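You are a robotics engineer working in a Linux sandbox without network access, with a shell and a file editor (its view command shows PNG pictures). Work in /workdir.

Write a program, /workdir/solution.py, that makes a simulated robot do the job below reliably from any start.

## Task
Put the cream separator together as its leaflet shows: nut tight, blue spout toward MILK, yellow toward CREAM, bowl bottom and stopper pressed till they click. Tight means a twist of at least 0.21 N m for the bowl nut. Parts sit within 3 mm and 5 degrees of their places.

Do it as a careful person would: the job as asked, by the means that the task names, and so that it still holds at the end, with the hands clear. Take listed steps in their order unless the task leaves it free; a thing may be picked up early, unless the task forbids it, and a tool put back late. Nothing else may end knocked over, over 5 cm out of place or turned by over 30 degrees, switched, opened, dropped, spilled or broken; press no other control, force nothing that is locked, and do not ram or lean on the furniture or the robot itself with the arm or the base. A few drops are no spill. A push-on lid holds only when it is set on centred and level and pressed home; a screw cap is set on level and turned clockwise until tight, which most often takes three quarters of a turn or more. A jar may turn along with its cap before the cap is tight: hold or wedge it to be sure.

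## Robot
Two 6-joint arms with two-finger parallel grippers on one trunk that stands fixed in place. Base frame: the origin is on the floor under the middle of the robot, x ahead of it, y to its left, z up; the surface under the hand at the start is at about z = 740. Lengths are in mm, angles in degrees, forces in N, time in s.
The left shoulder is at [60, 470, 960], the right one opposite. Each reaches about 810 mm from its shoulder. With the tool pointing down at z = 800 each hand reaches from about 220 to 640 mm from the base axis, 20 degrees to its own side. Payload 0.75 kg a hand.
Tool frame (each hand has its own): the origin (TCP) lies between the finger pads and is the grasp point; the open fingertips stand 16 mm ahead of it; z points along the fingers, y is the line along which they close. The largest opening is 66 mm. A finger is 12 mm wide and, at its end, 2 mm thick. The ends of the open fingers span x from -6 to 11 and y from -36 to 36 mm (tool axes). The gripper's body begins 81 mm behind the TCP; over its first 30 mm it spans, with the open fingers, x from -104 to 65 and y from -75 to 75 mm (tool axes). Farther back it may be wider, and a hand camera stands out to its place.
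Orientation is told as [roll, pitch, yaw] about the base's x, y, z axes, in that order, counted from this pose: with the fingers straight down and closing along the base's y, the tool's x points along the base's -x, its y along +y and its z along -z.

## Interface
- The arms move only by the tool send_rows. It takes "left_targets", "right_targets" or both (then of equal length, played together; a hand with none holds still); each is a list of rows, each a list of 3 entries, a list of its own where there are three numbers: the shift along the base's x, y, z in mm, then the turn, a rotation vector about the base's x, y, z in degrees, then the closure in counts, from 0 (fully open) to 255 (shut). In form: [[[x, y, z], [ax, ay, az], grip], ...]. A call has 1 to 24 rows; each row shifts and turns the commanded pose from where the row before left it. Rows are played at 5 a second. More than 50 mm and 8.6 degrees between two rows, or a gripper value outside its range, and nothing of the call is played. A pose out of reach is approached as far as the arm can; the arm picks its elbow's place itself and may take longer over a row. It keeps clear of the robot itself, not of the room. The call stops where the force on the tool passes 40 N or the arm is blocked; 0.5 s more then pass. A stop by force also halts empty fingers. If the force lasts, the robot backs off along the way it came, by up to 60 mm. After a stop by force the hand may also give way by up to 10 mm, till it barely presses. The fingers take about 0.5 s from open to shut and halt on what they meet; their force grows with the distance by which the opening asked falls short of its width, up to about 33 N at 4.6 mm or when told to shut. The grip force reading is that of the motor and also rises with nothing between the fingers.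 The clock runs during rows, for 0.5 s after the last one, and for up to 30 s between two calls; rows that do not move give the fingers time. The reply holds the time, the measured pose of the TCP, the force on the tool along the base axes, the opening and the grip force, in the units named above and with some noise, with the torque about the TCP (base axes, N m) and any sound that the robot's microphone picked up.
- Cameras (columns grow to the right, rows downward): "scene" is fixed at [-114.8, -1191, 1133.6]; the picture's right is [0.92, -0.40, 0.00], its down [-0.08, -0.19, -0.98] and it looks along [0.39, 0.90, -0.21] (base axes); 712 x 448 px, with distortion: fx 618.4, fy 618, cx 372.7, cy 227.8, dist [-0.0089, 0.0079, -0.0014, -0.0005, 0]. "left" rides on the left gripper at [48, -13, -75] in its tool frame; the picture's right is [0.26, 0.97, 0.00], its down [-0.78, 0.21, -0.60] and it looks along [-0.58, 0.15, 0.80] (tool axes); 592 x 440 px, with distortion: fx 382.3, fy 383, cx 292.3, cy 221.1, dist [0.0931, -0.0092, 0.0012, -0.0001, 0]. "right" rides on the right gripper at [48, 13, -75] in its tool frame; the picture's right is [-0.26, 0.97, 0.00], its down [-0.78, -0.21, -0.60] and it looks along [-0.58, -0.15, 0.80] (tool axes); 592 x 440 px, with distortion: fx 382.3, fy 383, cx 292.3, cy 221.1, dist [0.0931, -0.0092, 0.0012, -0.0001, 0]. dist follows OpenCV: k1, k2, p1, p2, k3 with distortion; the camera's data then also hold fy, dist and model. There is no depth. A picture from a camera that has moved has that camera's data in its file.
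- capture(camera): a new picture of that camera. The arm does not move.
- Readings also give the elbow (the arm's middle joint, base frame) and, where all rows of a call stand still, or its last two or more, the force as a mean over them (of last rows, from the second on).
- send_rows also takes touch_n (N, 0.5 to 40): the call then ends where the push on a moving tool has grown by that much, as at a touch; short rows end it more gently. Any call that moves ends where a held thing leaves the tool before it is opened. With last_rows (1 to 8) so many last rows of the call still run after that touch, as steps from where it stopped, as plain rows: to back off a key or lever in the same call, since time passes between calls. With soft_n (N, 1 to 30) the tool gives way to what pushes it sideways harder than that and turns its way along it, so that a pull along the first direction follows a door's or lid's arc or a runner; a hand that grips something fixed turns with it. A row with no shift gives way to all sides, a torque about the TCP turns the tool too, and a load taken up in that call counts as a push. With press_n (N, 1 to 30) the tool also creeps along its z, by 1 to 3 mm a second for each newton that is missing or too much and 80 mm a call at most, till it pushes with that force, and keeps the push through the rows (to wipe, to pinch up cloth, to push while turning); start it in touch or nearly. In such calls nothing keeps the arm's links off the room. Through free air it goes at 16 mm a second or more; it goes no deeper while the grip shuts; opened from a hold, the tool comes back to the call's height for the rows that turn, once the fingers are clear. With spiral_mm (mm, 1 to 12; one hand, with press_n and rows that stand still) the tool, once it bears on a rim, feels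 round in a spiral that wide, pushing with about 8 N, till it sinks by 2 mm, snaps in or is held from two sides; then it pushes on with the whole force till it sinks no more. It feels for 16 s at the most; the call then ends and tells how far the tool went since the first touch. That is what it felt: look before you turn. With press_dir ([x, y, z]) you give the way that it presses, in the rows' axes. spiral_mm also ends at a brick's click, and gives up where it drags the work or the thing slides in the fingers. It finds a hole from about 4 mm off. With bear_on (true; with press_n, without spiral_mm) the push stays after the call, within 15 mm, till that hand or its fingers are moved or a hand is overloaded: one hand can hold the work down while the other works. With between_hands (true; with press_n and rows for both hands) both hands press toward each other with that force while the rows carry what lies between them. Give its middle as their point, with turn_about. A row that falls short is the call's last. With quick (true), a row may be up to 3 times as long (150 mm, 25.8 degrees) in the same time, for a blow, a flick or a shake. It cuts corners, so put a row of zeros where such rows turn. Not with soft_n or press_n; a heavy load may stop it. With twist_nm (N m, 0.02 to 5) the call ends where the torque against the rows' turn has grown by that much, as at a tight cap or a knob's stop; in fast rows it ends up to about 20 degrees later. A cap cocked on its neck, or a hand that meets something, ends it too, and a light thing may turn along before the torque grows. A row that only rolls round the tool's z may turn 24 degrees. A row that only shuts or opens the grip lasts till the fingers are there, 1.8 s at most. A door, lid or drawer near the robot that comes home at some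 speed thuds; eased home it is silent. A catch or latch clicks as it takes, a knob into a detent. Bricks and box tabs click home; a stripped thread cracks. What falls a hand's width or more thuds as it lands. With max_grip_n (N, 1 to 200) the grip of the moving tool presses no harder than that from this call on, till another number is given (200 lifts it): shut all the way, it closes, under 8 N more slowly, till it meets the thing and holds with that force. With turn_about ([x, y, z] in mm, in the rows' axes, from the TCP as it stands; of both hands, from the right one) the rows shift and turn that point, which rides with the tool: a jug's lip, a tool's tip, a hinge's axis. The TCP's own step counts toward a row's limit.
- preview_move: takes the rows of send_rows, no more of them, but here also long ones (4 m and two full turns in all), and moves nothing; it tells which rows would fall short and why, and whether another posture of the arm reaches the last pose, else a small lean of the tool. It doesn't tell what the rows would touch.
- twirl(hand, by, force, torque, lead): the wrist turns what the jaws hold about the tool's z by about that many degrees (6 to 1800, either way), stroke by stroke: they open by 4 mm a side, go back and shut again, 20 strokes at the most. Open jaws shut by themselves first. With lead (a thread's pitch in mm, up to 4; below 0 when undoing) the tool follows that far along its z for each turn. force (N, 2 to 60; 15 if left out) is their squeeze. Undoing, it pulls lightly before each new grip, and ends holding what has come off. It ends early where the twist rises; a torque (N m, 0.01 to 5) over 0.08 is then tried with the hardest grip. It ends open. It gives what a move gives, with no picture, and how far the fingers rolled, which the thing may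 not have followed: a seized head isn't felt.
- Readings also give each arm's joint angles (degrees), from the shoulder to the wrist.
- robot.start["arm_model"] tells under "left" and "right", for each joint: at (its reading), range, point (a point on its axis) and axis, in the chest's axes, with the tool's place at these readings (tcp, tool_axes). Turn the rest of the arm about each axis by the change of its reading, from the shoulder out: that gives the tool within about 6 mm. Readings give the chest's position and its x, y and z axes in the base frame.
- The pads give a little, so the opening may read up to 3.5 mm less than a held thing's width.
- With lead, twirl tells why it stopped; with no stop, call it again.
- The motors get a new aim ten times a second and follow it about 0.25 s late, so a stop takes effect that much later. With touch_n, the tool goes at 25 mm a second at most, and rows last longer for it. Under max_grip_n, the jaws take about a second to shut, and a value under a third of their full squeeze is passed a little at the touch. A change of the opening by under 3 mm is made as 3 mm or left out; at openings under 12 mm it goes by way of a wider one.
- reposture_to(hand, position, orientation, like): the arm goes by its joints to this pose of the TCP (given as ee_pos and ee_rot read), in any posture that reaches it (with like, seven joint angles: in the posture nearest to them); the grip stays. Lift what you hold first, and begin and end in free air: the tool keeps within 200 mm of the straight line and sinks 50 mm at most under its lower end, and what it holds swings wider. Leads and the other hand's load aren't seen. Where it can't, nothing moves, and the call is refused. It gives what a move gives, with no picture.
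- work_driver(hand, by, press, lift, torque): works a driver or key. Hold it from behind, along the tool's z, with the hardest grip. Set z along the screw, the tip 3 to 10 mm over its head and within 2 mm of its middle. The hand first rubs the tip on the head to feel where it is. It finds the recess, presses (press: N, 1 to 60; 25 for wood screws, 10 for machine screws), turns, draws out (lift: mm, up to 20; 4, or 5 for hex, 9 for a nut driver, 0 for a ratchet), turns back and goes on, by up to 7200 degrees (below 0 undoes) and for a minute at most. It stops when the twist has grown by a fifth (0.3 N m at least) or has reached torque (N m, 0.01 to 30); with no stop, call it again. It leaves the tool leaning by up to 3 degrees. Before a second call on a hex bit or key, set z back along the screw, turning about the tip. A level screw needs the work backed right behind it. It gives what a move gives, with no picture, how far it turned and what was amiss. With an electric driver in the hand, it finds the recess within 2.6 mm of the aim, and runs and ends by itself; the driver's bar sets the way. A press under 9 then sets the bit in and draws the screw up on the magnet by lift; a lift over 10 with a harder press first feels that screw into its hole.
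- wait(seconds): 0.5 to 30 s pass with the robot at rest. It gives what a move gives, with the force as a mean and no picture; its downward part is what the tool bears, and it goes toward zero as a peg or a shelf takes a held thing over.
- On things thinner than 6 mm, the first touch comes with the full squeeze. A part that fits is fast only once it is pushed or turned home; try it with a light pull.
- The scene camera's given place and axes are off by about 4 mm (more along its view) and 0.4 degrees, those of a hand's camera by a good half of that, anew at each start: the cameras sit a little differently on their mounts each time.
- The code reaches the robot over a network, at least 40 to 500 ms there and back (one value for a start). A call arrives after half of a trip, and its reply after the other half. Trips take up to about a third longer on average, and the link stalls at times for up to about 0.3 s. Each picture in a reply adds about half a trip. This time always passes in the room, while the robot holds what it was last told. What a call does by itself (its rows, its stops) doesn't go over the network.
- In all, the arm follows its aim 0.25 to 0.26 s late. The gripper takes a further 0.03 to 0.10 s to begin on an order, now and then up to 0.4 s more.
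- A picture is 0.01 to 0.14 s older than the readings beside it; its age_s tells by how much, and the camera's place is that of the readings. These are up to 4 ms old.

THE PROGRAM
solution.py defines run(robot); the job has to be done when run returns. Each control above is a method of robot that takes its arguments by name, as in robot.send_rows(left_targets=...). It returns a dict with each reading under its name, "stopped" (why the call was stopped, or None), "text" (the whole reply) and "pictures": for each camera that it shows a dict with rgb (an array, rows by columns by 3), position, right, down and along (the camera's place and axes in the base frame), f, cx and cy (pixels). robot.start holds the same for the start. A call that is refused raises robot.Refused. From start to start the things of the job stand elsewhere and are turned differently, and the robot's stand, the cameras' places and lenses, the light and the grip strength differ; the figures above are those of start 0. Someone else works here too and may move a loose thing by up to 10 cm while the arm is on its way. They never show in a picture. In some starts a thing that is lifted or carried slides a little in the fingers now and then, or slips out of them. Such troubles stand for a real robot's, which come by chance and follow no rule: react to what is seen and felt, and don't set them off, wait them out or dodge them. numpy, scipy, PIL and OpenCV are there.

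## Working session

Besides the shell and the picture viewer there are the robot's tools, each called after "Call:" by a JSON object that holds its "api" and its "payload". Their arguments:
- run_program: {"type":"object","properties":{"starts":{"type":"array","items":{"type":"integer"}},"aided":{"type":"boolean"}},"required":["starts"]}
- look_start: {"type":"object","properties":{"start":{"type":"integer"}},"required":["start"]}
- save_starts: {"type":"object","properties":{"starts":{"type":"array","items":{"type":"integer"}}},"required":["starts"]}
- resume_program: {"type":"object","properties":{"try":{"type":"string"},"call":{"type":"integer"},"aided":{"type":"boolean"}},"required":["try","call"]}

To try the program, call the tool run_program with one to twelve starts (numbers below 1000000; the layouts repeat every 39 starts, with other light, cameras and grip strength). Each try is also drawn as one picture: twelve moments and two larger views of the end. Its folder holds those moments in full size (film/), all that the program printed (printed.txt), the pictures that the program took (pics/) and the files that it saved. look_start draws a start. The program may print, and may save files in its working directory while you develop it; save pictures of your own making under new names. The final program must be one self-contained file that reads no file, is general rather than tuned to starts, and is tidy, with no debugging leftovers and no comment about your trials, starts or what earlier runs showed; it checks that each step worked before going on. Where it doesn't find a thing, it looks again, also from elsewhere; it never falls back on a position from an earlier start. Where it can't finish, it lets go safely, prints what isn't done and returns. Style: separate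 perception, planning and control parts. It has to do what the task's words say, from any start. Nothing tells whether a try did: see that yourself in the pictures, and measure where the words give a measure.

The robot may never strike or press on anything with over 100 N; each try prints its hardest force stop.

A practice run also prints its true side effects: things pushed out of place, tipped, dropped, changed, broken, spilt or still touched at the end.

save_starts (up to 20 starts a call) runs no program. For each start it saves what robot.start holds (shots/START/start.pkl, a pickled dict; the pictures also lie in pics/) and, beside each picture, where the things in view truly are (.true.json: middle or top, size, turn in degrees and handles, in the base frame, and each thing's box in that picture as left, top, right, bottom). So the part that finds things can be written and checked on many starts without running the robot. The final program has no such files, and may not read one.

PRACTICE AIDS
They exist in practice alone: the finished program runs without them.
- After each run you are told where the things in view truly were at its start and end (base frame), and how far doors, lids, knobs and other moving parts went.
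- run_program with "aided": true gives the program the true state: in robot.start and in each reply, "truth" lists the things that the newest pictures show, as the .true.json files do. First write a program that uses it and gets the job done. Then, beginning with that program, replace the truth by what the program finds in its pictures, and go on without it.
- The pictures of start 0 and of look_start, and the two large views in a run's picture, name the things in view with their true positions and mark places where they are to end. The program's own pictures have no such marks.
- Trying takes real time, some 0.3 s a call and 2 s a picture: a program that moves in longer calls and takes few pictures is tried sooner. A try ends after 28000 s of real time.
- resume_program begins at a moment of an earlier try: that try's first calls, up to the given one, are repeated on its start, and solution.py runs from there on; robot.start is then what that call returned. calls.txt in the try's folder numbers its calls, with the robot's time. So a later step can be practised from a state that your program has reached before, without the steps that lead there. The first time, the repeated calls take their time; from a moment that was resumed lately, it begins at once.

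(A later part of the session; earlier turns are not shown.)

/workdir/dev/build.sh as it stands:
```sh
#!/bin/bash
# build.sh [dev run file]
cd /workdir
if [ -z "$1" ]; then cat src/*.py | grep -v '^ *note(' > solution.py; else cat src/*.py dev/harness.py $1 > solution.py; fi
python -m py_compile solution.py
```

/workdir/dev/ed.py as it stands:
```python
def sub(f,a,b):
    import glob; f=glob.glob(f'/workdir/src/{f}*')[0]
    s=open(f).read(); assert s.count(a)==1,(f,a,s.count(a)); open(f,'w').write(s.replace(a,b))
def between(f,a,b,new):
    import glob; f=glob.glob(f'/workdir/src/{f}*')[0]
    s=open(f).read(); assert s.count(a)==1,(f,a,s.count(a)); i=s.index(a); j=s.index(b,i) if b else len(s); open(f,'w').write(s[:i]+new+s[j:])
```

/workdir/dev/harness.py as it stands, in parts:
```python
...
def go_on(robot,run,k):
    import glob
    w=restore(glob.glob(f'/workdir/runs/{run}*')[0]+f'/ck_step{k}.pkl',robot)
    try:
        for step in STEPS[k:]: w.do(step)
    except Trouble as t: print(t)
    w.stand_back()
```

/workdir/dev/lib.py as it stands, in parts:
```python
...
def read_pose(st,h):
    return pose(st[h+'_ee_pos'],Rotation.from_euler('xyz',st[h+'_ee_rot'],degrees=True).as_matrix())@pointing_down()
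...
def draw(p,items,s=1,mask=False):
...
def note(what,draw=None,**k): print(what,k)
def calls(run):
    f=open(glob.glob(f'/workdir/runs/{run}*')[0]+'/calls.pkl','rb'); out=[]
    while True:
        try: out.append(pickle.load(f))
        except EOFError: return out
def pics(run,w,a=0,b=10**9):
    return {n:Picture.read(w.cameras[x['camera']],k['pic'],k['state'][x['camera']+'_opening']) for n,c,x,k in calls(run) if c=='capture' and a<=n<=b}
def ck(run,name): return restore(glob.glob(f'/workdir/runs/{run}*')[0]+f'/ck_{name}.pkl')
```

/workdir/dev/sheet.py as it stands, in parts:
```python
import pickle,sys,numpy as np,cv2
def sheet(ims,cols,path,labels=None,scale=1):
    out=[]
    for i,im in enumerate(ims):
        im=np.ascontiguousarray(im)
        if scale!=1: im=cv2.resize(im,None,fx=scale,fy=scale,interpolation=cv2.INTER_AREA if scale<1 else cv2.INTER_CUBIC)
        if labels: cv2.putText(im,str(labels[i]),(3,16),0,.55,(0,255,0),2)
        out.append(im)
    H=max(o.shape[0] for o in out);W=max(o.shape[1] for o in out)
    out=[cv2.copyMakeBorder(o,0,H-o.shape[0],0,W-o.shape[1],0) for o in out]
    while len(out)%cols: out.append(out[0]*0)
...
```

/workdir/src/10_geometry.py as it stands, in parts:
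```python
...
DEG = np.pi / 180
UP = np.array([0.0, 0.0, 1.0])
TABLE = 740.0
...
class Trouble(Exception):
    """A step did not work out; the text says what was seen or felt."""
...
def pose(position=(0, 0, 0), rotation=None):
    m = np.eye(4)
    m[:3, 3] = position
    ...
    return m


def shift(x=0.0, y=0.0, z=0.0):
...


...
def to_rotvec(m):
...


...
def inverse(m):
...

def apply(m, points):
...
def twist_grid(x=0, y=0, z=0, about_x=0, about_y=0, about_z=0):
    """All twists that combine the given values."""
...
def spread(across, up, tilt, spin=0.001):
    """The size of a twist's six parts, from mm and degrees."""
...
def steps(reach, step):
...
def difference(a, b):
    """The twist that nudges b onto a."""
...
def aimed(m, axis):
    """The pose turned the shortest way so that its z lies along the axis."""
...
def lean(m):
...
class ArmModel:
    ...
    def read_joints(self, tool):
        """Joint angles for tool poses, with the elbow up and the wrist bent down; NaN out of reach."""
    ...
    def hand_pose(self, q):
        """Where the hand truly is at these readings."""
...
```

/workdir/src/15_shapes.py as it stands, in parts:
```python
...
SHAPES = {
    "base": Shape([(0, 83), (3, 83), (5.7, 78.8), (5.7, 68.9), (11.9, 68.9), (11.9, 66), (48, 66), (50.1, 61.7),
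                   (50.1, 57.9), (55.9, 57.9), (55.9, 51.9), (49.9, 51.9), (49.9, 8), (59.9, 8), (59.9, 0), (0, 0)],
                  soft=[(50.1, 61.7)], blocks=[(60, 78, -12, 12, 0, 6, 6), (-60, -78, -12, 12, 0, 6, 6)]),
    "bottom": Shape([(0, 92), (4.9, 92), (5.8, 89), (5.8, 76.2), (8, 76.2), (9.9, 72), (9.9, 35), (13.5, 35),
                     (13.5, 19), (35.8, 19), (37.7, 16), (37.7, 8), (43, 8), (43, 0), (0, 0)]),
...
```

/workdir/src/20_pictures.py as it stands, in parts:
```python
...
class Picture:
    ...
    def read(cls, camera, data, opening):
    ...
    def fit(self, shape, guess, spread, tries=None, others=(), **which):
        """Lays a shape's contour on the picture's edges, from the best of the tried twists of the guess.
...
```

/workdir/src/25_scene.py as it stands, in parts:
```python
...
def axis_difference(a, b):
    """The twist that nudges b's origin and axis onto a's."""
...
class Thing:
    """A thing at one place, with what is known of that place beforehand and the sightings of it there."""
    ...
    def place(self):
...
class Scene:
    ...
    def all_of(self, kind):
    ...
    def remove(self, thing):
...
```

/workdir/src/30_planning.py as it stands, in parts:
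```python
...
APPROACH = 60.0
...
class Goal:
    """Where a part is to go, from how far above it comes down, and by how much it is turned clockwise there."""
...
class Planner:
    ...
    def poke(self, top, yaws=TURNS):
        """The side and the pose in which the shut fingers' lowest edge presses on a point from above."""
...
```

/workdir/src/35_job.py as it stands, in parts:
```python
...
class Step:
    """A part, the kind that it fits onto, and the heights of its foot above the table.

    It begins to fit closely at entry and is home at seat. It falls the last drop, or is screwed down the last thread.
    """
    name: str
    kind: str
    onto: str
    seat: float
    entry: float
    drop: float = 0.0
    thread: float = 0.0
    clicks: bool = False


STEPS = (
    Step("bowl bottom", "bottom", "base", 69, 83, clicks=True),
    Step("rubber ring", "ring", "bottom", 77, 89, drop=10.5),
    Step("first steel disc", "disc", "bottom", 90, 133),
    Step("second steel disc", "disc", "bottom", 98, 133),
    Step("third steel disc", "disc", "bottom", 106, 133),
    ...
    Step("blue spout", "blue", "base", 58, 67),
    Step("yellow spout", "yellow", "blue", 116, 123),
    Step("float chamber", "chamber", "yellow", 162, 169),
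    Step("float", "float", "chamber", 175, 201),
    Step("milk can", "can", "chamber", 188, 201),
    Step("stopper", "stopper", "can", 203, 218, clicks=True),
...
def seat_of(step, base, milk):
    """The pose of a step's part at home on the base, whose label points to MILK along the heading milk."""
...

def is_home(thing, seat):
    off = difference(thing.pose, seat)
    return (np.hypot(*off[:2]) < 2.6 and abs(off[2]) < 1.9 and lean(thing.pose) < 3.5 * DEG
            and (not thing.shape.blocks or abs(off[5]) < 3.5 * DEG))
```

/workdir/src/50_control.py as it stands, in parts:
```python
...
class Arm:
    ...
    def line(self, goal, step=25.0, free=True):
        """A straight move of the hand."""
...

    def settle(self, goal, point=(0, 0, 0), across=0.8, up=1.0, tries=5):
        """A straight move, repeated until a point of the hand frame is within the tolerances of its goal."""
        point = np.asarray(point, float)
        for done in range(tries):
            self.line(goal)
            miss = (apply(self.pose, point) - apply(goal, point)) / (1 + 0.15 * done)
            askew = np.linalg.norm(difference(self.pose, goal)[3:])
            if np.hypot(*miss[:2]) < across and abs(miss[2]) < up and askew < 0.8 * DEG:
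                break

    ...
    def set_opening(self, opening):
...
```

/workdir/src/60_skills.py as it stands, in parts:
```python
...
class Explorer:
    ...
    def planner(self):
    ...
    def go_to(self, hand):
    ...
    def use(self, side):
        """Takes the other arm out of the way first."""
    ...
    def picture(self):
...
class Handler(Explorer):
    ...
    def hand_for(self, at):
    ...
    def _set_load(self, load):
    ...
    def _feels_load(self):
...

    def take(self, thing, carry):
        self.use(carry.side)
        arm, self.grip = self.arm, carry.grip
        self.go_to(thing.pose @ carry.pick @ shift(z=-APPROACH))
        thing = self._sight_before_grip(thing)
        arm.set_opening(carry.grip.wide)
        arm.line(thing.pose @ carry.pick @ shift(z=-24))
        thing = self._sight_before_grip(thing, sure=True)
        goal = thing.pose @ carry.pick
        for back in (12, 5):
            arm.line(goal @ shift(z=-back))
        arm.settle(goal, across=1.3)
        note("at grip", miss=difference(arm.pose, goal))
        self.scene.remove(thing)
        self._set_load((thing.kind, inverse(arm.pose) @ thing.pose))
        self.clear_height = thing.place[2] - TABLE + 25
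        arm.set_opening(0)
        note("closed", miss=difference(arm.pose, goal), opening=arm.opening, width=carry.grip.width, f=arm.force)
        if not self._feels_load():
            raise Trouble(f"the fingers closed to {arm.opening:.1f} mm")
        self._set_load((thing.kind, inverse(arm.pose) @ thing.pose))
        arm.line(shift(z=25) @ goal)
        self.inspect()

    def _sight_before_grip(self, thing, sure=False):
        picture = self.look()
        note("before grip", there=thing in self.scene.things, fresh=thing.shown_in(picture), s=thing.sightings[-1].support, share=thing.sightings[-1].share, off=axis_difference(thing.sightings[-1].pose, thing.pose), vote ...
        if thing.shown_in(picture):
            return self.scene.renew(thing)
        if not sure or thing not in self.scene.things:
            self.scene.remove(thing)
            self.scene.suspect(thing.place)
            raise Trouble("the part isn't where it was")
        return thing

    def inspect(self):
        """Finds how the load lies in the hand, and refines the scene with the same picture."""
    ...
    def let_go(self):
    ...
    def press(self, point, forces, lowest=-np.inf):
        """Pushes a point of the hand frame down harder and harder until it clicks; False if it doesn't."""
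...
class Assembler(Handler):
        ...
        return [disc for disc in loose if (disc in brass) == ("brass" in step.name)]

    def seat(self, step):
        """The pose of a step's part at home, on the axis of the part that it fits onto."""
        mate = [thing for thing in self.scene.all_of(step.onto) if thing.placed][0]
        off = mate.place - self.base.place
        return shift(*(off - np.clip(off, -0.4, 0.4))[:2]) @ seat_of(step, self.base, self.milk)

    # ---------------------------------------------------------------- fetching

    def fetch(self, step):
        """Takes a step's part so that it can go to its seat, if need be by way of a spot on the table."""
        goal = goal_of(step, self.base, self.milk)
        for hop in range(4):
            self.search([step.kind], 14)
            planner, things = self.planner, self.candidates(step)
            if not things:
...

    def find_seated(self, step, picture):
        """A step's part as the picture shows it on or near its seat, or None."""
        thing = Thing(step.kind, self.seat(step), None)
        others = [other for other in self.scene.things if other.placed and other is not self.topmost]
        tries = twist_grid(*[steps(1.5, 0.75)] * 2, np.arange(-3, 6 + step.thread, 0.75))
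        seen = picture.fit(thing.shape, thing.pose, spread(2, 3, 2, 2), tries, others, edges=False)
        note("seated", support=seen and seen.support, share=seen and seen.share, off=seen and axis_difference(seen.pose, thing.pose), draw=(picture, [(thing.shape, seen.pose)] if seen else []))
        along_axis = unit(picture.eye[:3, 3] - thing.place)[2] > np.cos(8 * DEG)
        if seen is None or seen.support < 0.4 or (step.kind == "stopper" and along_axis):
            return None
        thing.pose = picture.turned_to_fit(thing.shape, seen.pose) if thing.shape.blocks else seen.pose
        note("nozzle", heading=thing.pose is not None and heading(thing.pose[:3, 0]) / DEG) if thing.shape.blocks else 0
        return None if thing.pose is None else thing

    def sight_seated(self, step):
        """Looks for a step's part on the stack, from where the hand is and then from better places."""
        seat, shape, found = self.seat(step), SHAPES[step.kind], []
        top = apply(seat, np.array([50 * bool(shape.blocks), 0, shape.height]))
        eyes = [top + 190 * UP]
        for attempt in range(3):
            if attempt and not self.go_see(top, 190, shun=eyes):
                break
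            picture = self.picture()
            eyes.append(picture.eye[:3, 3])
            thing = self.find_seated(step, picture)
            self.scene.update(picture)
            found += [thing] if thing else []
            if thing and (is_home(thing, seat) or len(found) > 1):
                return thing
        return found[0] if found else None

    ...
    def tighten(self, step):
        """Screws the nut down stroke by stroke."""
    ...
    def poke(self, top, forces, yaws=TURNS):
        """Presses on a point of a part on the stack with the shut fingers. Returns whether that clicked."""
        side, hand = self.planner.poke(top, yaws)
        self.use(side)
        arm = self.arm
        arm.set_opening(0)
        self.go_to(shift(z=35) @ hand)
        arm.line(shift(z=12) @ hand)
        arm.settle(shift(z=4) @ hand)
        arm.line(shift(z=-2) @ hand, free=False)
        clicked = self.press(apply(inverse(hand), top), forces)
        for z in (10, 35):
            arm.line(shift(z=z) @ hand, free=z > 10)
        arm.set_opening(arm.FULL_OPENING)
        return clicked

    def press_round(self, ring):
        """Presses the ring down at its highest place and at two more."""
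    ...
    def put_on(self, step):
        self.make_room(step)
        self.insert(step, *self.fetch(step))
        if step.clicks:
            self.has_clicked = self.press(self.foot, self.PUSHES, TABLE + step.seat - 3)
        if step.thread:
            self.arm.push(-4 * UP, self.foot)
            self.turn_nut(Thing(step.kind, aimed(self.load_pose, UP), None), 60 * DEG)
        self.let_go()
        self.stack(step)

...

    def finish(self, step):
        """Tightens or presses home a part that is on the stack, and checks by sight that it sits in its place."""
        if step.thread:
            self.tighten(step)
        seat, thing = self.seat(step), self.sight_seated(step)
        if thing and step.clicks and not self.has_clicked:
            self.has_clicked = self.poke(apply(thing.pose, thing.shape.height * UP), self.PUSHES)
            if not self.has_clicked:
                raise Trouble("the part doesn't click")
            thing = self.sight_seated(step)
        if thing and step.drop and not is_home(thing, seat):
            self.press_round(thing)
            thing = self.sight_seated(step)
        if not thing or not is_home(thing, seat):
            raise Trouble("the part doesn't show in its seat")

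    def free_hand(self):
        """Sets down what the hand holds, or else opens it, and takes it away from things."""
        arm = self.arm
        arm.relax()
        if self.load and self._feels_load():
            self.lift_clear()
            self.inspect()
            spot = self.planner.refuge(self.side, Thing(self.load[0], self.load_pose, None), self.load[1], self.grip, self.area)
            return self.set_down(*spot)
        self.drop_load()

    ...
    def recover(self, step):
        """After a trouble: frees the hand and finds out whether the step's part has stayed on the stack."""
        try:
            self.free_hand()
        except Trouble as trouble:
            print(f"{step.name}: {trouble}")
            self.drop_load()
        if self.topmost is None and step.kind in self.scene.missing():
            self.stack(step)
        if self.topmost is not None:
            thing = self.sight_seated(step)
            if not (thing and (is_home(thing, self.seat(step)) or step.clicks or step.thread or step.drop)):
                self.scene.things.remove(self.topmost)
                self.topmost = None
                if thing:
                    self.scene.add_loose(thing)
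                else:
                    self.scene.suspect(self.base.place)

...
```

View /workdir/pics/ns.png

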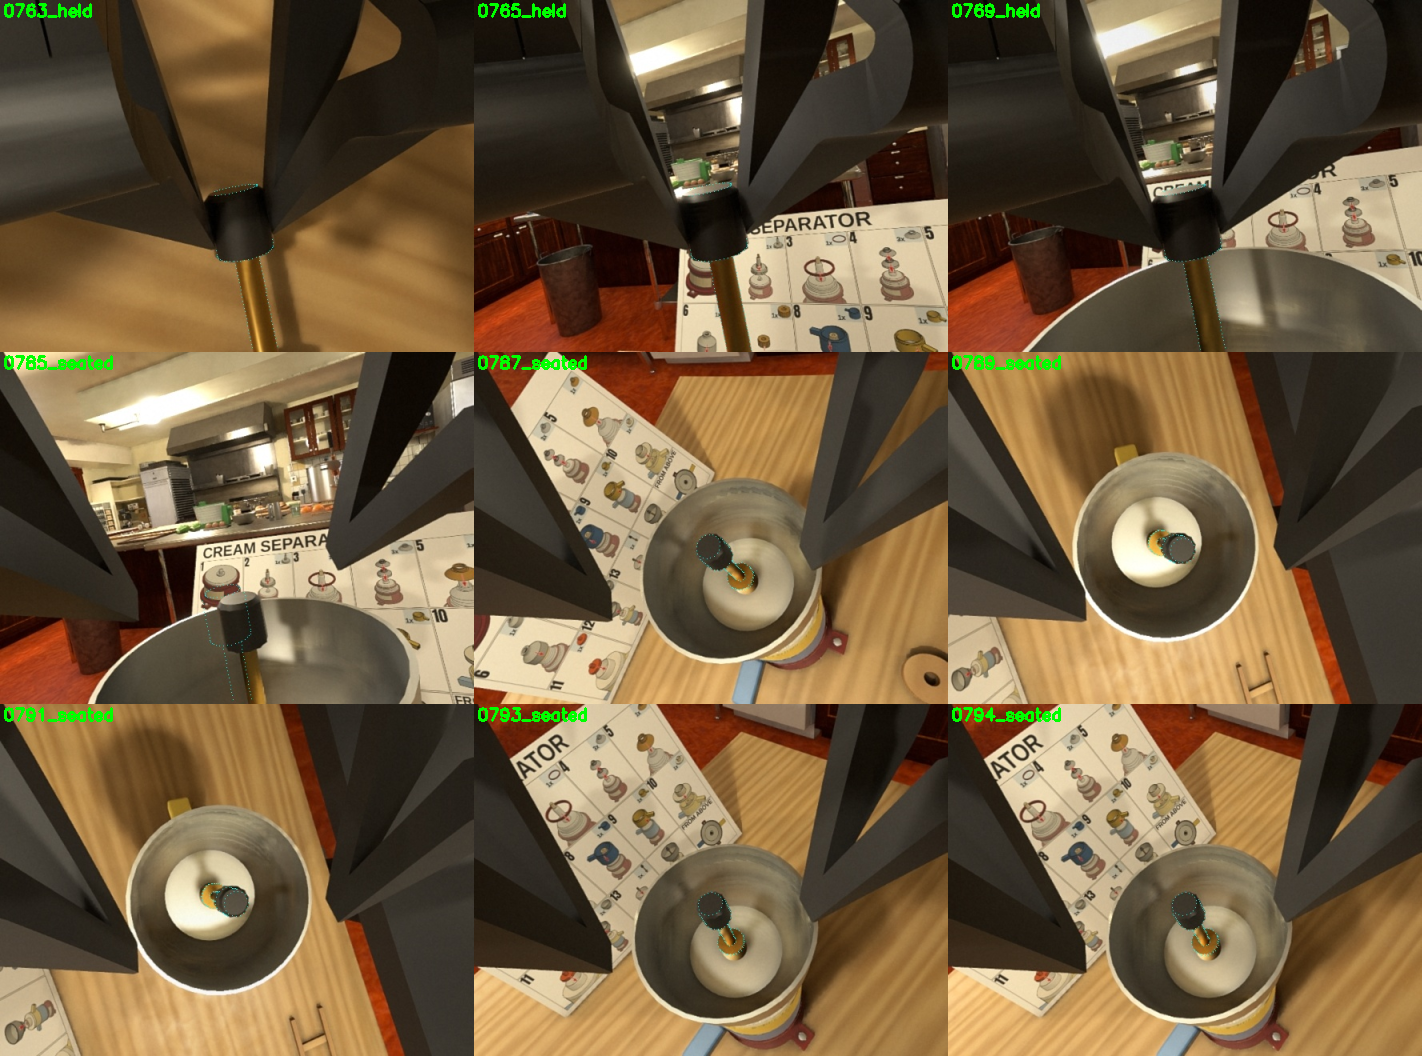

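```bash
cd /workdir && export OMP_NUM_THREADS=1 && cat > dev/tr.py <<'EOF'
from lib import *
run,ckn,side,a,b=sys.argv[1:6]; w=ck(*ckn.split(':')); m=w.cameras[side].model
for n,c,x,k in calls(run):
    if int(a)<=n<=int(b) and c!='capture':
        q=m.read_joints(read_pose(k,side)); h=m.hand_pose(q)
        rows=x.get(side+'_targets',[]); 
        print(n,h[:3,3]-w.base.place,to_rotvec(h@inverse(H))/DEG if 'H' in globals() else '','q',q/DEG,'F',k[side+'_ft_force'],k[side+'_opening'],'cmd',np.sum([r[0] for r in rows],axis=0) if rows else '')
        if 'H' not in globals(): H=h
EOF
cd dev; python tr.py 022 021:step13 right 768 784; python tr.py 021 021:step13 right 715 726;  python tr.py 021 021:step13 right 600 610
```

```text
768 [  3.37   0.91 300.59]  q [ 45.33  -2.92 107.16 -20.39  32.85  26.72] F [0.4, 0.4, 1.0] 18.4 cmd [ -1.78   1.52 -20.46]
770 [  2.38   1.64 294.61] [ 0.51 -1.07  0.1 ] q [ 45.68  -3.03 109.11 -23.27  30.28  29.68] F [2.0, 2.1, -0.1] 18.4 cmd [-2.14 -1.07  3.75]
771 [  2.81   1.55 289.07] [ 0.51 -1.64  0.2 ] q [ 45.75  -2.81 110.24 -25.23  28.74  31.45] F [0.4, 0.4, 2.4] 18.4 cmd [  1.2    1.15 -16.43]
772 [  2.27   1.58 280.25] [ 0.41 -1.45  0.44] q [ 45.69  -2.33 111.33 -25.93  27.39  32.2 ] F [-0.2, -0.1, 1.7] 18.4 cmd [ 1.42 -1.88 -8.7 ]
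773 [  3.06   2.07 280.53] [ 0.75 -1.69  0.11] q [ 45.77  -2.26 111.41 -26.94  27.05  33.53] F [-1.6, -0.9, 4.7] 18.4 cmd [-0.5   1.14 -3.27]
774 [  3.53   2.56 280.38] [ 0.86 -1.98  0.45] q [ 45.67  -2.25 111.59 -26.99  26.47  33.3 ] F [-1.2, -2.7, 6.0] 18.4 cmd [ 0.23 -0.82 -1.93]
775 [  3.35   2.22 280.37] [ 0.69 -1.97  0.4 ] q [ 45.72  -2.26 111.56 -27.14  26.68  33.39] F [0.2, 0.6, 11.9] 18.4 cmd [-2.1  -3.42 -8.27]
776 [  2.46   1.36 279.93] [ 0.41 -1.91  0.28] q [ 45.85  -2.37 111.66 -27.49  27.03  33.71] F [2.1, 3.9, 15.6] 18.5 cmd [-2.27 -3.3  -9.37]
777 [  1.79  -0.03 278.97] [ 0.14 -1.74 -0.06] q [ 45.96  -2.43 111.77 -27.92  27.49  34.29] F [5.1, 5.6, 18.8] 18.5 cmd [-2.74 -3.38 -7.93]
778 [  1.7   -0.35 279.17] [ 0.09 -1.77 -0.23] q [ 46.04  -2.46 111.77 -28.29  27.65  34.73] F [0.2, -0.3, -1.9] 18.5 cmd [ 6.76  9.28 37.91]
779 [  2.31  -0.54 279.49] [ 0.08 -1.89 -0.2 ] q [ 45.96  -2.46 111.75 -28.36  27.55  34.69] F [1.0, -0.3, -1.9] 18.5 cmd [-0.1  -0.3   0.19]
780 [  2.21  -0.44 279.49] [ 0.09 -1.89 -0.3 ] q [ 46.03  -2.44 111.74 -28.57  27.63  34.98] F [0.8, 1.7, 0.5] 30.5 cmd [0. 0. 0.]
781 [ -2.92  -2.88 285.79] [ 0.2  -2.07 -0.42] q [ 46.46  -3.82 112.18 -28.63  28.53  35.19] F [2.6, 1.5, -0.1] 30.5 cmd [-7.42 -4.44  6.37]
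782 [-11.11  -8.53 293.55] [ 0.03 -2.09 -0.21] q [ 46.8   -6.03 113.06 -27.65  29.87  33.99] F [2.4, 0.7, 0.4] 30.5 cmd [-8.03 -4.83  6.77]
783 [-27.66 -16.2  310.03] [ 0.26 -2.11 -0.26] q [ 48.07 -10.03 114.11 -26.74  32.9   33.5 ] F [1.7, 1.6, 0.1] 30.5 cmd [-16.87  -8.62  15.53]
784 [-28.34 -17.53 308.53] [-0.19 -1.81 -0.49] q [ 48.14 -10.01 114.11 -26.8   33.48  33.58] F [1.4, 0.7, -0.4] 66.0 cmd [0. 0. 0.]
715 [ 28.66 -54.82 267.82]  q [31.18 24.11 63.3   6.18 93.93 -1.1 ] F [4.7, 3.1, 0.0] 0.8 cmd [ 0.59  0.24 -8.42]
717 [ 28.78 -55.86 263.11] [ 0.35 -0.01 -0.07] q [30.94 23.8  64.73  6.48 92.65 -1.37] F [6.2, 2.3, -2.1] 0.8 cmd [ 0.12  0.04 -4.6 ]
718 [ 29.53 -55.15 257.81] [ 0.45 -0.17  0.26] q [30.97 23.86 65.63  6.47 91.52 -1.77] F [1.0, 0.0, -0.9] 0.8 cmd [  1.67   1.52 -19.17]
719 [ 28.93 -56.14 254.62] [ 0.17 -0.11  0.27] q [31.   23.79 66.34  6.26 91.07 -1.8 ] F [1.4, 0.1, -1.1] 0.8 cmd [-0.67  0.11 -2.11]
720 [ 30.56 -56.37 248.02] [ 0.09 -0.17  0.2 ] q [30.92 24.09 67.13  6.16 89.99 -1.89] F [0.9, -0.3, 6.8] 0.8 cmd [ 0.76  0.36 -9.72]
721 [ 30.81 -56.25 247.83] [ 0.19 -0.33  0.41] q [30.91 24.   67.3   6.17 89.73 -2.13] F [0.5, 0.4, 0.9] 0.8 cmd [ 2.01 -2.06 11.14]
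722 [ 30.68 -56.14 248.13] [ 0.15 -0.25  0.  ] q [30.93 24.03 67.19  6.17 89.86 -1.7 ] F [1.7, 0.2, -0.2] 13.8 cmd [0. 0. 0.]
723 [ 31.16 -57.12 253.12] [ 0.23 -0.2  -0.12] q [30.75 23.99 66.31  6.27 90.79 -1.67] F [-0.1, -0.5, -0.8] 13.8 cmd [ 1.15 -0.83  9.59]
724 [ 31.67 -56.87 266.13] [ 0.34 -0.36  0.12] q [30.74 24.03 63.76  6.28 93.12 -1.73] F [-2.1, -1.2, -2.2] 13.8 cmd [ 0.42 -0.35  8.3 ]
725 [ 31.81 -59.49 296.96] [ 0.4  -0.79  0.19] q [30.53 24.07 57.76  6.15 98.67 -1.55] F [-3.4, -1.6, -3.1] 13.8 cmd [ 0.68 -3.41 25.25]
726 [ 32.88 -60.19 297.86] [ 0.35 -0.71 -0.12] q [30.39 24.32 57.2   6.16 99.08 -1.34] F [0.5, 0.2, 1.0] 65.6 cmd [0. 0. 0.]
600 [-44.3  -16.91 158.19]  q [ 42.12  20.61  90.     3.39  70.92 -68.99] F [-0.4, 0.3, -0.2] 2.7 cmd [  0.37   0.02 -22.62]
601 [-44.72 -16.96 137.47] [0.02 0.02 0.08] q [ 42.14  22.04  91.99   3.47  67.5  -69.18] F [-0.4, 1.2, -0.6] 2.7 cmd [  0.12   0.01 -21.21]
603 [-44.44 -16.76 131.29] [ 0.26 -0.31  0.1 ] q [ 42.16  22.32  92.84   3.44  65.97 -69.22] F [0.2, 0.1, 0.0] 2.7 cmd [ 1.33 -1.34 -5.9 ]
604 [-43.85 -16.64 124.28] [ 0.27 -0.3   0.22] q [ 42.12  22.98  93.24   3.47  64.92 -69.43] F [0.3, 0.6, 0.9] 2.7 cmd [-0.14 -0.04 -6.96]
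605 [-44.73 -16.2  119.98] [ 0.31 -0.39  0.33] q [ 42.26  23.23  93.75   3.45  64.07 -69.43] F [-0.6, -0.2, 3.9] 2.7 cmd [-0.2   0.02 -4.84]
606 [-44.79 -16.12 119.91] [ 0.17 -0.56  0.03] q [ 42.37  23.21  93.79   3.22  64.   -68.9 ] F [-0.4, -0.1, -0.2] 2.7 cmd [1.55 3.09 8.33]
607 [-44.69 -16.02 120.11] [ 0.17 -0.56  0.03] q [ 42.37  23.22  93.74   3.22  64.05 -68.9 ] F [-1.5, -1.6, -1.4] 9.4 cmd [0. 0. 0.]
608 [-43.93 -15.25 129.14] [ 0.45 -0.78  0.09] q [ 42.35  22.43  93.11   3.26  65.11 -68.98] F [0.1, 0.0, -1.8] 9.4 cmd [ 1.53  1.23 15.02]
609 [-43.9  -16.45 140.96] [ 0.21 -0.77  0.15] q [ 42.31  21.47  92.17   3.05  67.18 -68.93] F [0.0, 0.4, -2.5] 9.4 cmd [ 0.19 -2.04 11.3 ]
610 [-43.55 -17.6  165.2 ] [ 0.22 -0.88  0.16] q [ 42.19  19.62  90.11   2.93  71.   -68.91] F [0.3, 0.5, -1.9] 9.4 cmd [-0.36 -1.16 24.91]
```

```bash
cd /workdir && export OMP_NUM_THREADS=1 && cat > dev/t23.py <<'EOF'
from lib import *
w=ck('021','step13'); P=pics('022',w,763,800); ims=[];names=[]
m=w.cameras['right'].model
can=w.seat(STEPS[12]); st=w.seat(STEPS[13])
for n in (765,769,785,787,789):
    p=P[n]; it=[]
    s=p.fit(SHAPES['can'],can,spread(3,.1,.1),twist_grid(*[steps(6,.75)]*2),())
    if s: print(n,'can',round(s.support,2),round(s.share,2),axis_difference(s.pose,can)[:3],np.sqrt(np.diag(np.linalg.inv(s.weight[:2,:2])))); it.append((SHAPES['can'],s.pose))
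    if n>=785:
        s=p.fit(SHAPES['stopper'],st,spread(3,1,.3),twist_grid(*[steps(6,.75)]*2,steps(2,1)),())
        print(n,'stopper',round(s.support,2),axis_difference(s.pose,st)/[1,1,1,DEG,DEG,DEG]); it.append((SHAPES['stopper'],s.pose))
    ims.append(draw(p,it)); names.append(str(n))
sheet(ims,3,'/workdir/pics/ns.png',names,1)
EOF
cd dev && python t23.py | grep -v ^held
```

```text
769 can 0.52 0.33 [ 3.07  1.35 -0.02] [0.13 0.07]
785 can 0.59 0.48 [ 4.12 -1.91 -0.02] [0.12 0.04]
785 stopper 0.79 [ 1.27 -4.61  0.62  0.04 -0.16  0.  ]
787 can 0.63 0.91 [ 2.04 -4.23  0.33] [0.05 0.05]
787 stopper 0.62 [ 1.77 -4.11  0.03 -0.01 -0.14  0.  ]
789 can 0.71 0.97 [ 1.44 -3.65  0.38] [0.05 0.05]
789 stopper 0.75 [ 1.9  -3.75 -0.06  0.08 -0.13  0.  ]
```

View /workdir/pics/ns.png

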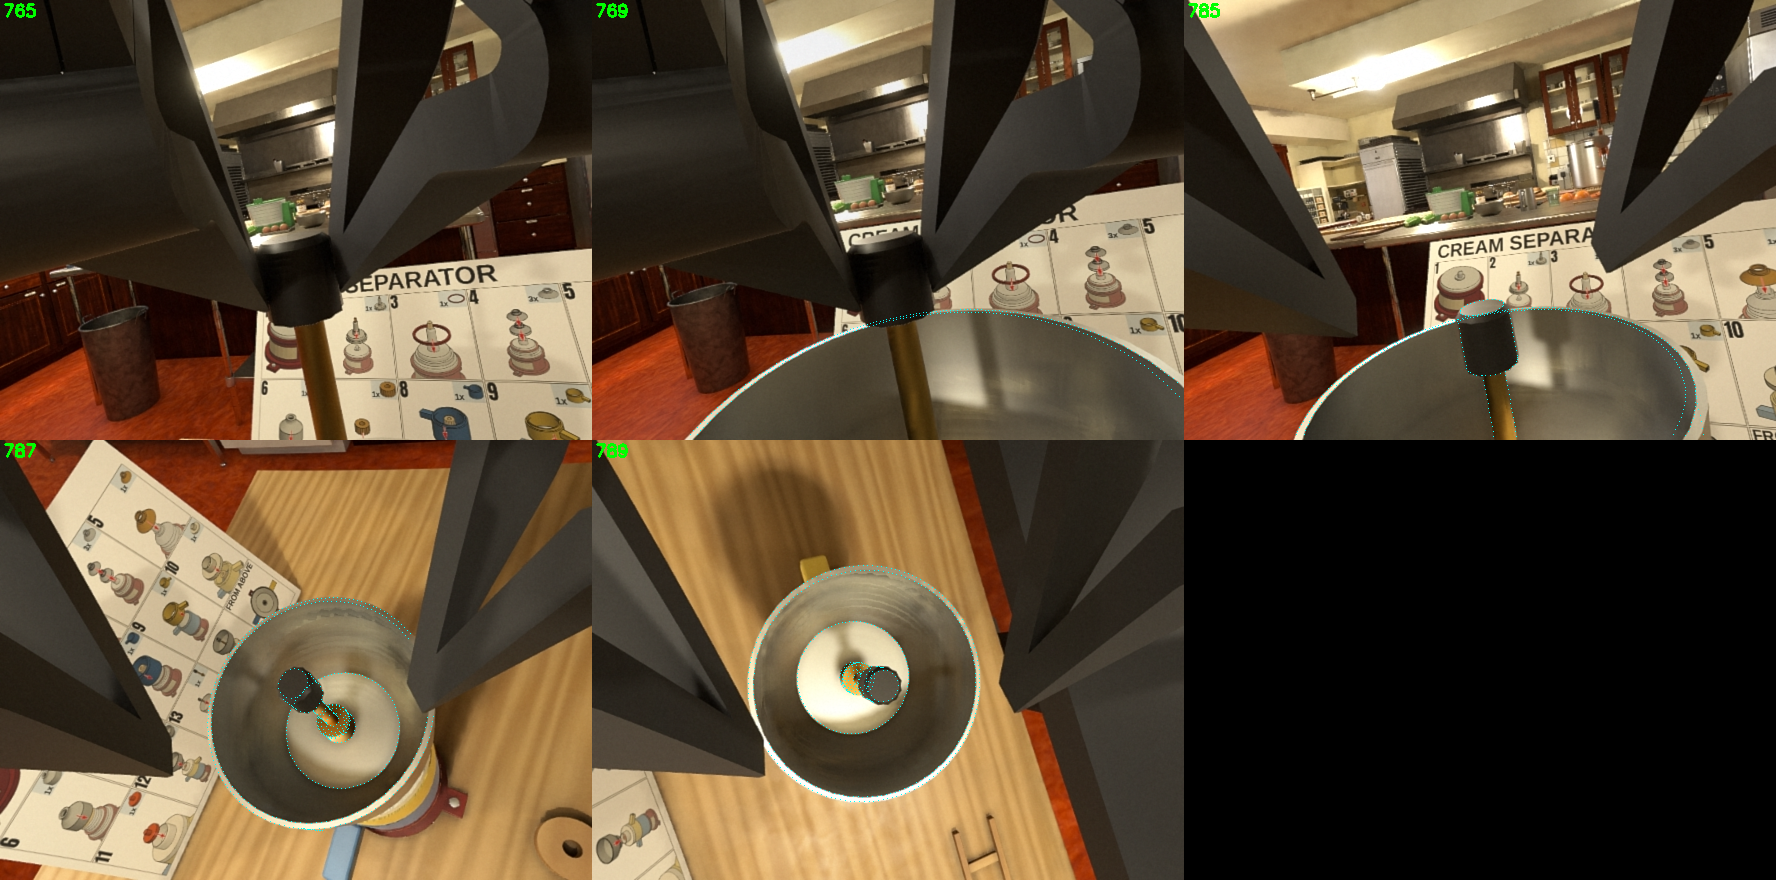

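```bash
cd /workdir && export OMP_NUM_THREADS=1
python - <<'EOF'
exec(open('dev/ed.py').read())
sub('35','''    It begins to fit closely at entry and is home at seat. It falls the last drop, or is screwed down the last thread.
''','''    It begins to fit closely at entry and is home at seat. It falls the last drop, or is screwed down the last thread.
    With play, it can stand off the middle of its seat.
''')
sub('35','''    clicks: bool = False
''','''    clicks: bool = False
    play: bool = False
''')
for k in ('58, 67','116, 123','162, 169','175, 201','188, 201'): sub('35',k+')',k+', play=True)')
between('35','def is_home',None,'''def is_near(at, seat, kind, across, turned):
    """Whether a part lies within so many mm of its seat's axis, and its nozzle within so many degrees of its way."""
    off = difference(at, seat)
    return np.hypot(*off[:2]) < across and (not SHAPES[kind].blocks or abs(off[5]) < turned * DEG)


def is_down(thing, seat):
    """Whether a part rests level at the height of its seat."""
    off = thing.place - seat[:3, 3]
    return np.hypot(*off[:2]) < 5 and abs(off[2]) < 2 and lean(thing.pose) < 3.5 * DEG
''')
sub('50','def settle(self, goal, point=(0, 0, 0), across=0.8, up=1.0, tries=5):','def settle(self, goal, point=(0, 0, 0), across=0.8, up=1.0, free=True):')
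sub('50','''        for done in range(tries):
            self.line(goal)
''','''        for done in range(5):
            self.line(goal, free=free)
''')
between('60','    def take(self, thing, carry):','    def _sight_before_grip','''    def take(self, thing, carry):
        self.use(carry.side)
        arm = self.arm
        self.go_to(thing.pose @ carry.pick @ shift(z=-APPROACH))
        thing = self._sight_before_grip(thing)
        arm.set_opening(carry.grip.wide)
        arm.line(thing.pose @ carry.pick @ shift(z=-24))
        thing = self._sight_before_grip(thing, sure=True)
        self.close_in(thing, carry)
        self.scene.remove(thing)
        self.close_on(thing, carry)
        arm.line(shift(z=25) @ thing.pose @ carry.pick)
        self.inspect()

    def close_in(self, thing, carry):
        """The open fingers' last way to either side of a part."""
        goal = thing.pose @ carry.pick
        for back in (12, 5):
            self.arm.line(goal @ shift(z=-back))
        self.arm.settle(goal, across=1.3)
        note("at grip", miss=difference(self.arm.pose, goal))

    def close_on(self, thing, carry):
        arm, self.grip = self.arm, carry.grip
        self._set_load((thing.kind, inverse(arm.pose) @ thing.pose))
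        self.clear_height = thing.place[2] - TABLE + 25
        arm.set_opening(0)
        note("closed", miss=difference(arm.pose, thing.pose @ carry.pick), opening=arm.opening, width=carry.grip.width, f=arm.force)
        if not self._feels_load():
            raise Trouble(f"the fingers closed to {arm.opening:.1f} mm")
        self._set_load((thing.kind, inverse(arm.pose) @ thing.pose))

''')
between('60','    def seat(self, step):','    # ---------------------------------------------------------------- fetching','''    def on_stack(self, kind):
        return [thing for thing in self.scene.all_of(kind) if thing.placed][-1]

    def seat(self, step):
        """The pose of a step's part at home, on the axis of the part that it fits onto."""
        off = self.on_stack(step.onto).place - self.base.place
        return shift(*off[:2]) @ seat_of(step, self.base, self.milk)

''')
sub('60','''    def find_seated(self, step, picture):
        """A step's part as the picture shows it on or near its seat, or None."""
        thing = Thing(step.kind, self.seat(step), None)
        others = [other for other in self.scene.things if other.placed and other is not self.topmost]
        tries = twist_grid(*[steps(1.5, 0.75)] * 2, np.arange(-3, 6 + step.thread, 0.75))
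        seen = picture.fit(thing.shape, thing.pose, spread(2, 3, 2, 2), tries, others, edges=False)
''','''    def shift_to_middle(self, step):
        """Brings the load, barely lifted from its seat, onto the base's axis."""
        seat = seat_of(step, self.base, self.milk)
        if not is_near(self.load_pose, seat, step.kind, 0.8, 1.0):
            middle = seat if SHAPES[step.kind].blocks else pose(seat[:3, 3], aimed(self.load_pose, UP))
            self.arm.settle(self.hand_for(shift(z=0.8) @ middle), self.foot, across=0.7, up=1.2, free=False)
            note("middle", miss=difference(self.load_pose, middle), f=self.arm.force)

    def find_seated(self, step, picture):
        """A step's part as the picture shows it on or near its seat, or None."""
        thing = Thing(step.kind, self.seat(step), None)
        others = [other for other in self.scene.things if other.placed and other is not self.on_stack(step.kind)]
        tries = twist_grid(*[steps(3 if step.play else 1.5, 0.75)] * 2, np.arange(-3, 6 + step.thread, 0.75))
        if step.kind == "stopper":
            tries = twist_grid(*[steps(1.5, 0.75)] * 2, (0, 3), *[steps(4, 0.8) * DEG] * 2)
        seen = picture.fit(thing.shape, thing.pose, spread(2, 3, 2, 2), tries, others, edges=False)
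''')
sub('60','if thing and (is_home(thing, seat) or len(found) > 1):','if thing and (is_down(thing, seat) or len(found) > 1):')
sub('60','clicked = self.press(apply(inverse(hand), top), forces)','clicked = self.press(apply(inverse(hand), top), forces, top[2] - 14)')
sub('60','''        if step.clicks:
            self.has_clicked = self.press(self.foot, self.PUSHES, TABLE + step.seat - 3)
''','''        if step.play:
            self.shift_to_middle(step)
        if step.clicks and step.onto == "base":
            self.has_clicked = self.press(self.foot, self.PUSHES, TABLE + step.seat - 3)
''')
between('60','    def finish(self, step):','    def free_hand','''    def centre(self, step, thing):
        """Takes hold of a part that stands off the middle or askew in its seat, and sets it right."""
        seat, entry = seat_of(step, self.base, self.milk), self.on_stack(step.kind)
        for attempt in range(4):
            if thing is None or not is_down(thing, self.seat(step)):
                raise Trouble("the part doesn't show in its seat")
            entry.pose = pose(np.r_[thing.place[:2], seat[2, 3]], aimed(thing.pose, UP))
            if is_near(entry.pose, seat, step.kind, *((1.7, 2.2) if attempt < 2 else (2.5, 4))):
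                return
            carry = self.planner.carry(entry, Goal(seat, 0))
            if carry is None or attempt == 3:
                raise Trouble("the part can't be set in the middle")
            self.use(carry.side)
            self.go_to(entry.pose @ carry.pick @ shift(z=-45))
            self.arm.set_opening(carry.grip.wide)
            self.close_in(entry, carry)
            self.close_on(entry, carry)
            self.shift_to_middle(step)
            self.let_go()
            thing = self.sight_seated(step)

    def finish(self, step):
        """Tightens or presses home a part that is on the stack, and checks by sight that it sits in its place."""
        if step.thread:
            self.tighten(step)
        seat, thing = self.seat(step), self.sight_seated(step)
        if thing and step.clicks and not self.has_clicked:
            self.has_clicked = self.poke(apply(thing.pose, thing.shape.height * UP), self.PUSHES)
            if not self.has_clicked:
                raise Trouble("the part doesn't click")
            thing = self.sight_seated(step)
        if thing and step.drop and not is_down(thing, seat):
            self.press_round(thing)
            thing = self.sight_seated(step)
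        if step.play:
            self.centre(step, thing)
        elif not thing or not is_down(thing, seat):
            raise Trouble("the part doesn't show in its seat")
        if step.kind == "stopper":
            self.centre(STEPS[-2], self.sight_seated(STEPS[-2]))

''')
sub('60','(is_home(thing, self.seat(step)) or','(is_down(thing, self.seat(step)) or')
EOF
cat > dev/e13.py <<'EOF'


def run(robot): go_on(robot,'019',8)
EOF
dev/build.sh dev/e13.py
```

```text
(no output)
```

Call:
{"api": "resume_program", "payload": {"try": "019_start2", "call": 581}}

```text
start 2: the program ran to its end; ended at 1456 s after 440 calls; force stops 0; side effects: none; picture: runs/023_start2/film.png
truly, at the start (base frame, mm): rubber ring middle [309.0, 154.0, 751.0], turned -93.0 degrees; steel disc middle [401.0, 23.0, 751.0], turned -96.0 degrees; steel disc middle [561.0, 125.0, 751.0], turned 25.0 degrees; steel disc middle [671.0, 224.0, 751.0], turned -92.0 degrees; brass top disc middle [452.0, 188.0, 751.0], turned -173.0 degrees; bowl hood middle [519.0, -19.0, 772.0], turned -90.0 degrees; blue milk spout middle [280.0, -347.0, 772.0], turned 97.0 degrees; yellow cream spout middle [421.0, -337.0, 766.0], turned -92.0 degrees; float chamber middle [425.0, -499.0, 759.0], turned -94.0 degrees; orange float middle [543.0, -414.0, 752.0], turned -50.0 degrees; milk can middle [693.0, -481.0, 779.0], turned -77.0 degrees; bowl bottom middle [302.0, -56.0, 786.0], turned -95.0 degrees; bowl nut middle [559.0, -161.0, 747.0], turned -56.0 degrees; can stopper middle [280.0, -215.0, 750.0], turned -123.0 degrees; ring rest middle [309.0, 154.0, 744.0], turned -93.0 degrees; stopper holder middle [260.0, -150.0, 751.0], turned -90.0 degrees
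truly, at the end (base frame, mm): blue milk spout middle [419.0, -126.0, 830.0], turned -89.0 degrees; yellow cream spout middle [415.0, -174.0, 882.0], turned -99.0 degrees; float chamber middle [418.0, -149.0, 921.0], turned -55.0 degrees; milk can middle [419.0, -149.0, 968.0], turned 36.0 degrees; can stopper middle [419.0, -149.0, 987.0], turned 3.0 degrees
blue spout: the right arm: stopped in row 5 (right hand): the held thing left the tool; the commanded pose is now the measured one
milk can: the part doesn't show in the hand
milk can: the part doesn't show in the hand
milk can: the part doesn't show in the hand
milk can: the part doesn't show in the hand
milk can: the part can't be set in the middle
stopper: the part doesn't show in its seat
stopper: the part doesn't show in its seat
stopper: the part doesn't show in its seat
stopper: the part doesn't show in its seat
stopper: the part doesn't show in its seat
stopper: the part doesn't show in its seat
stopper: the part doesn't show in its seat
gave up on the stopper
```

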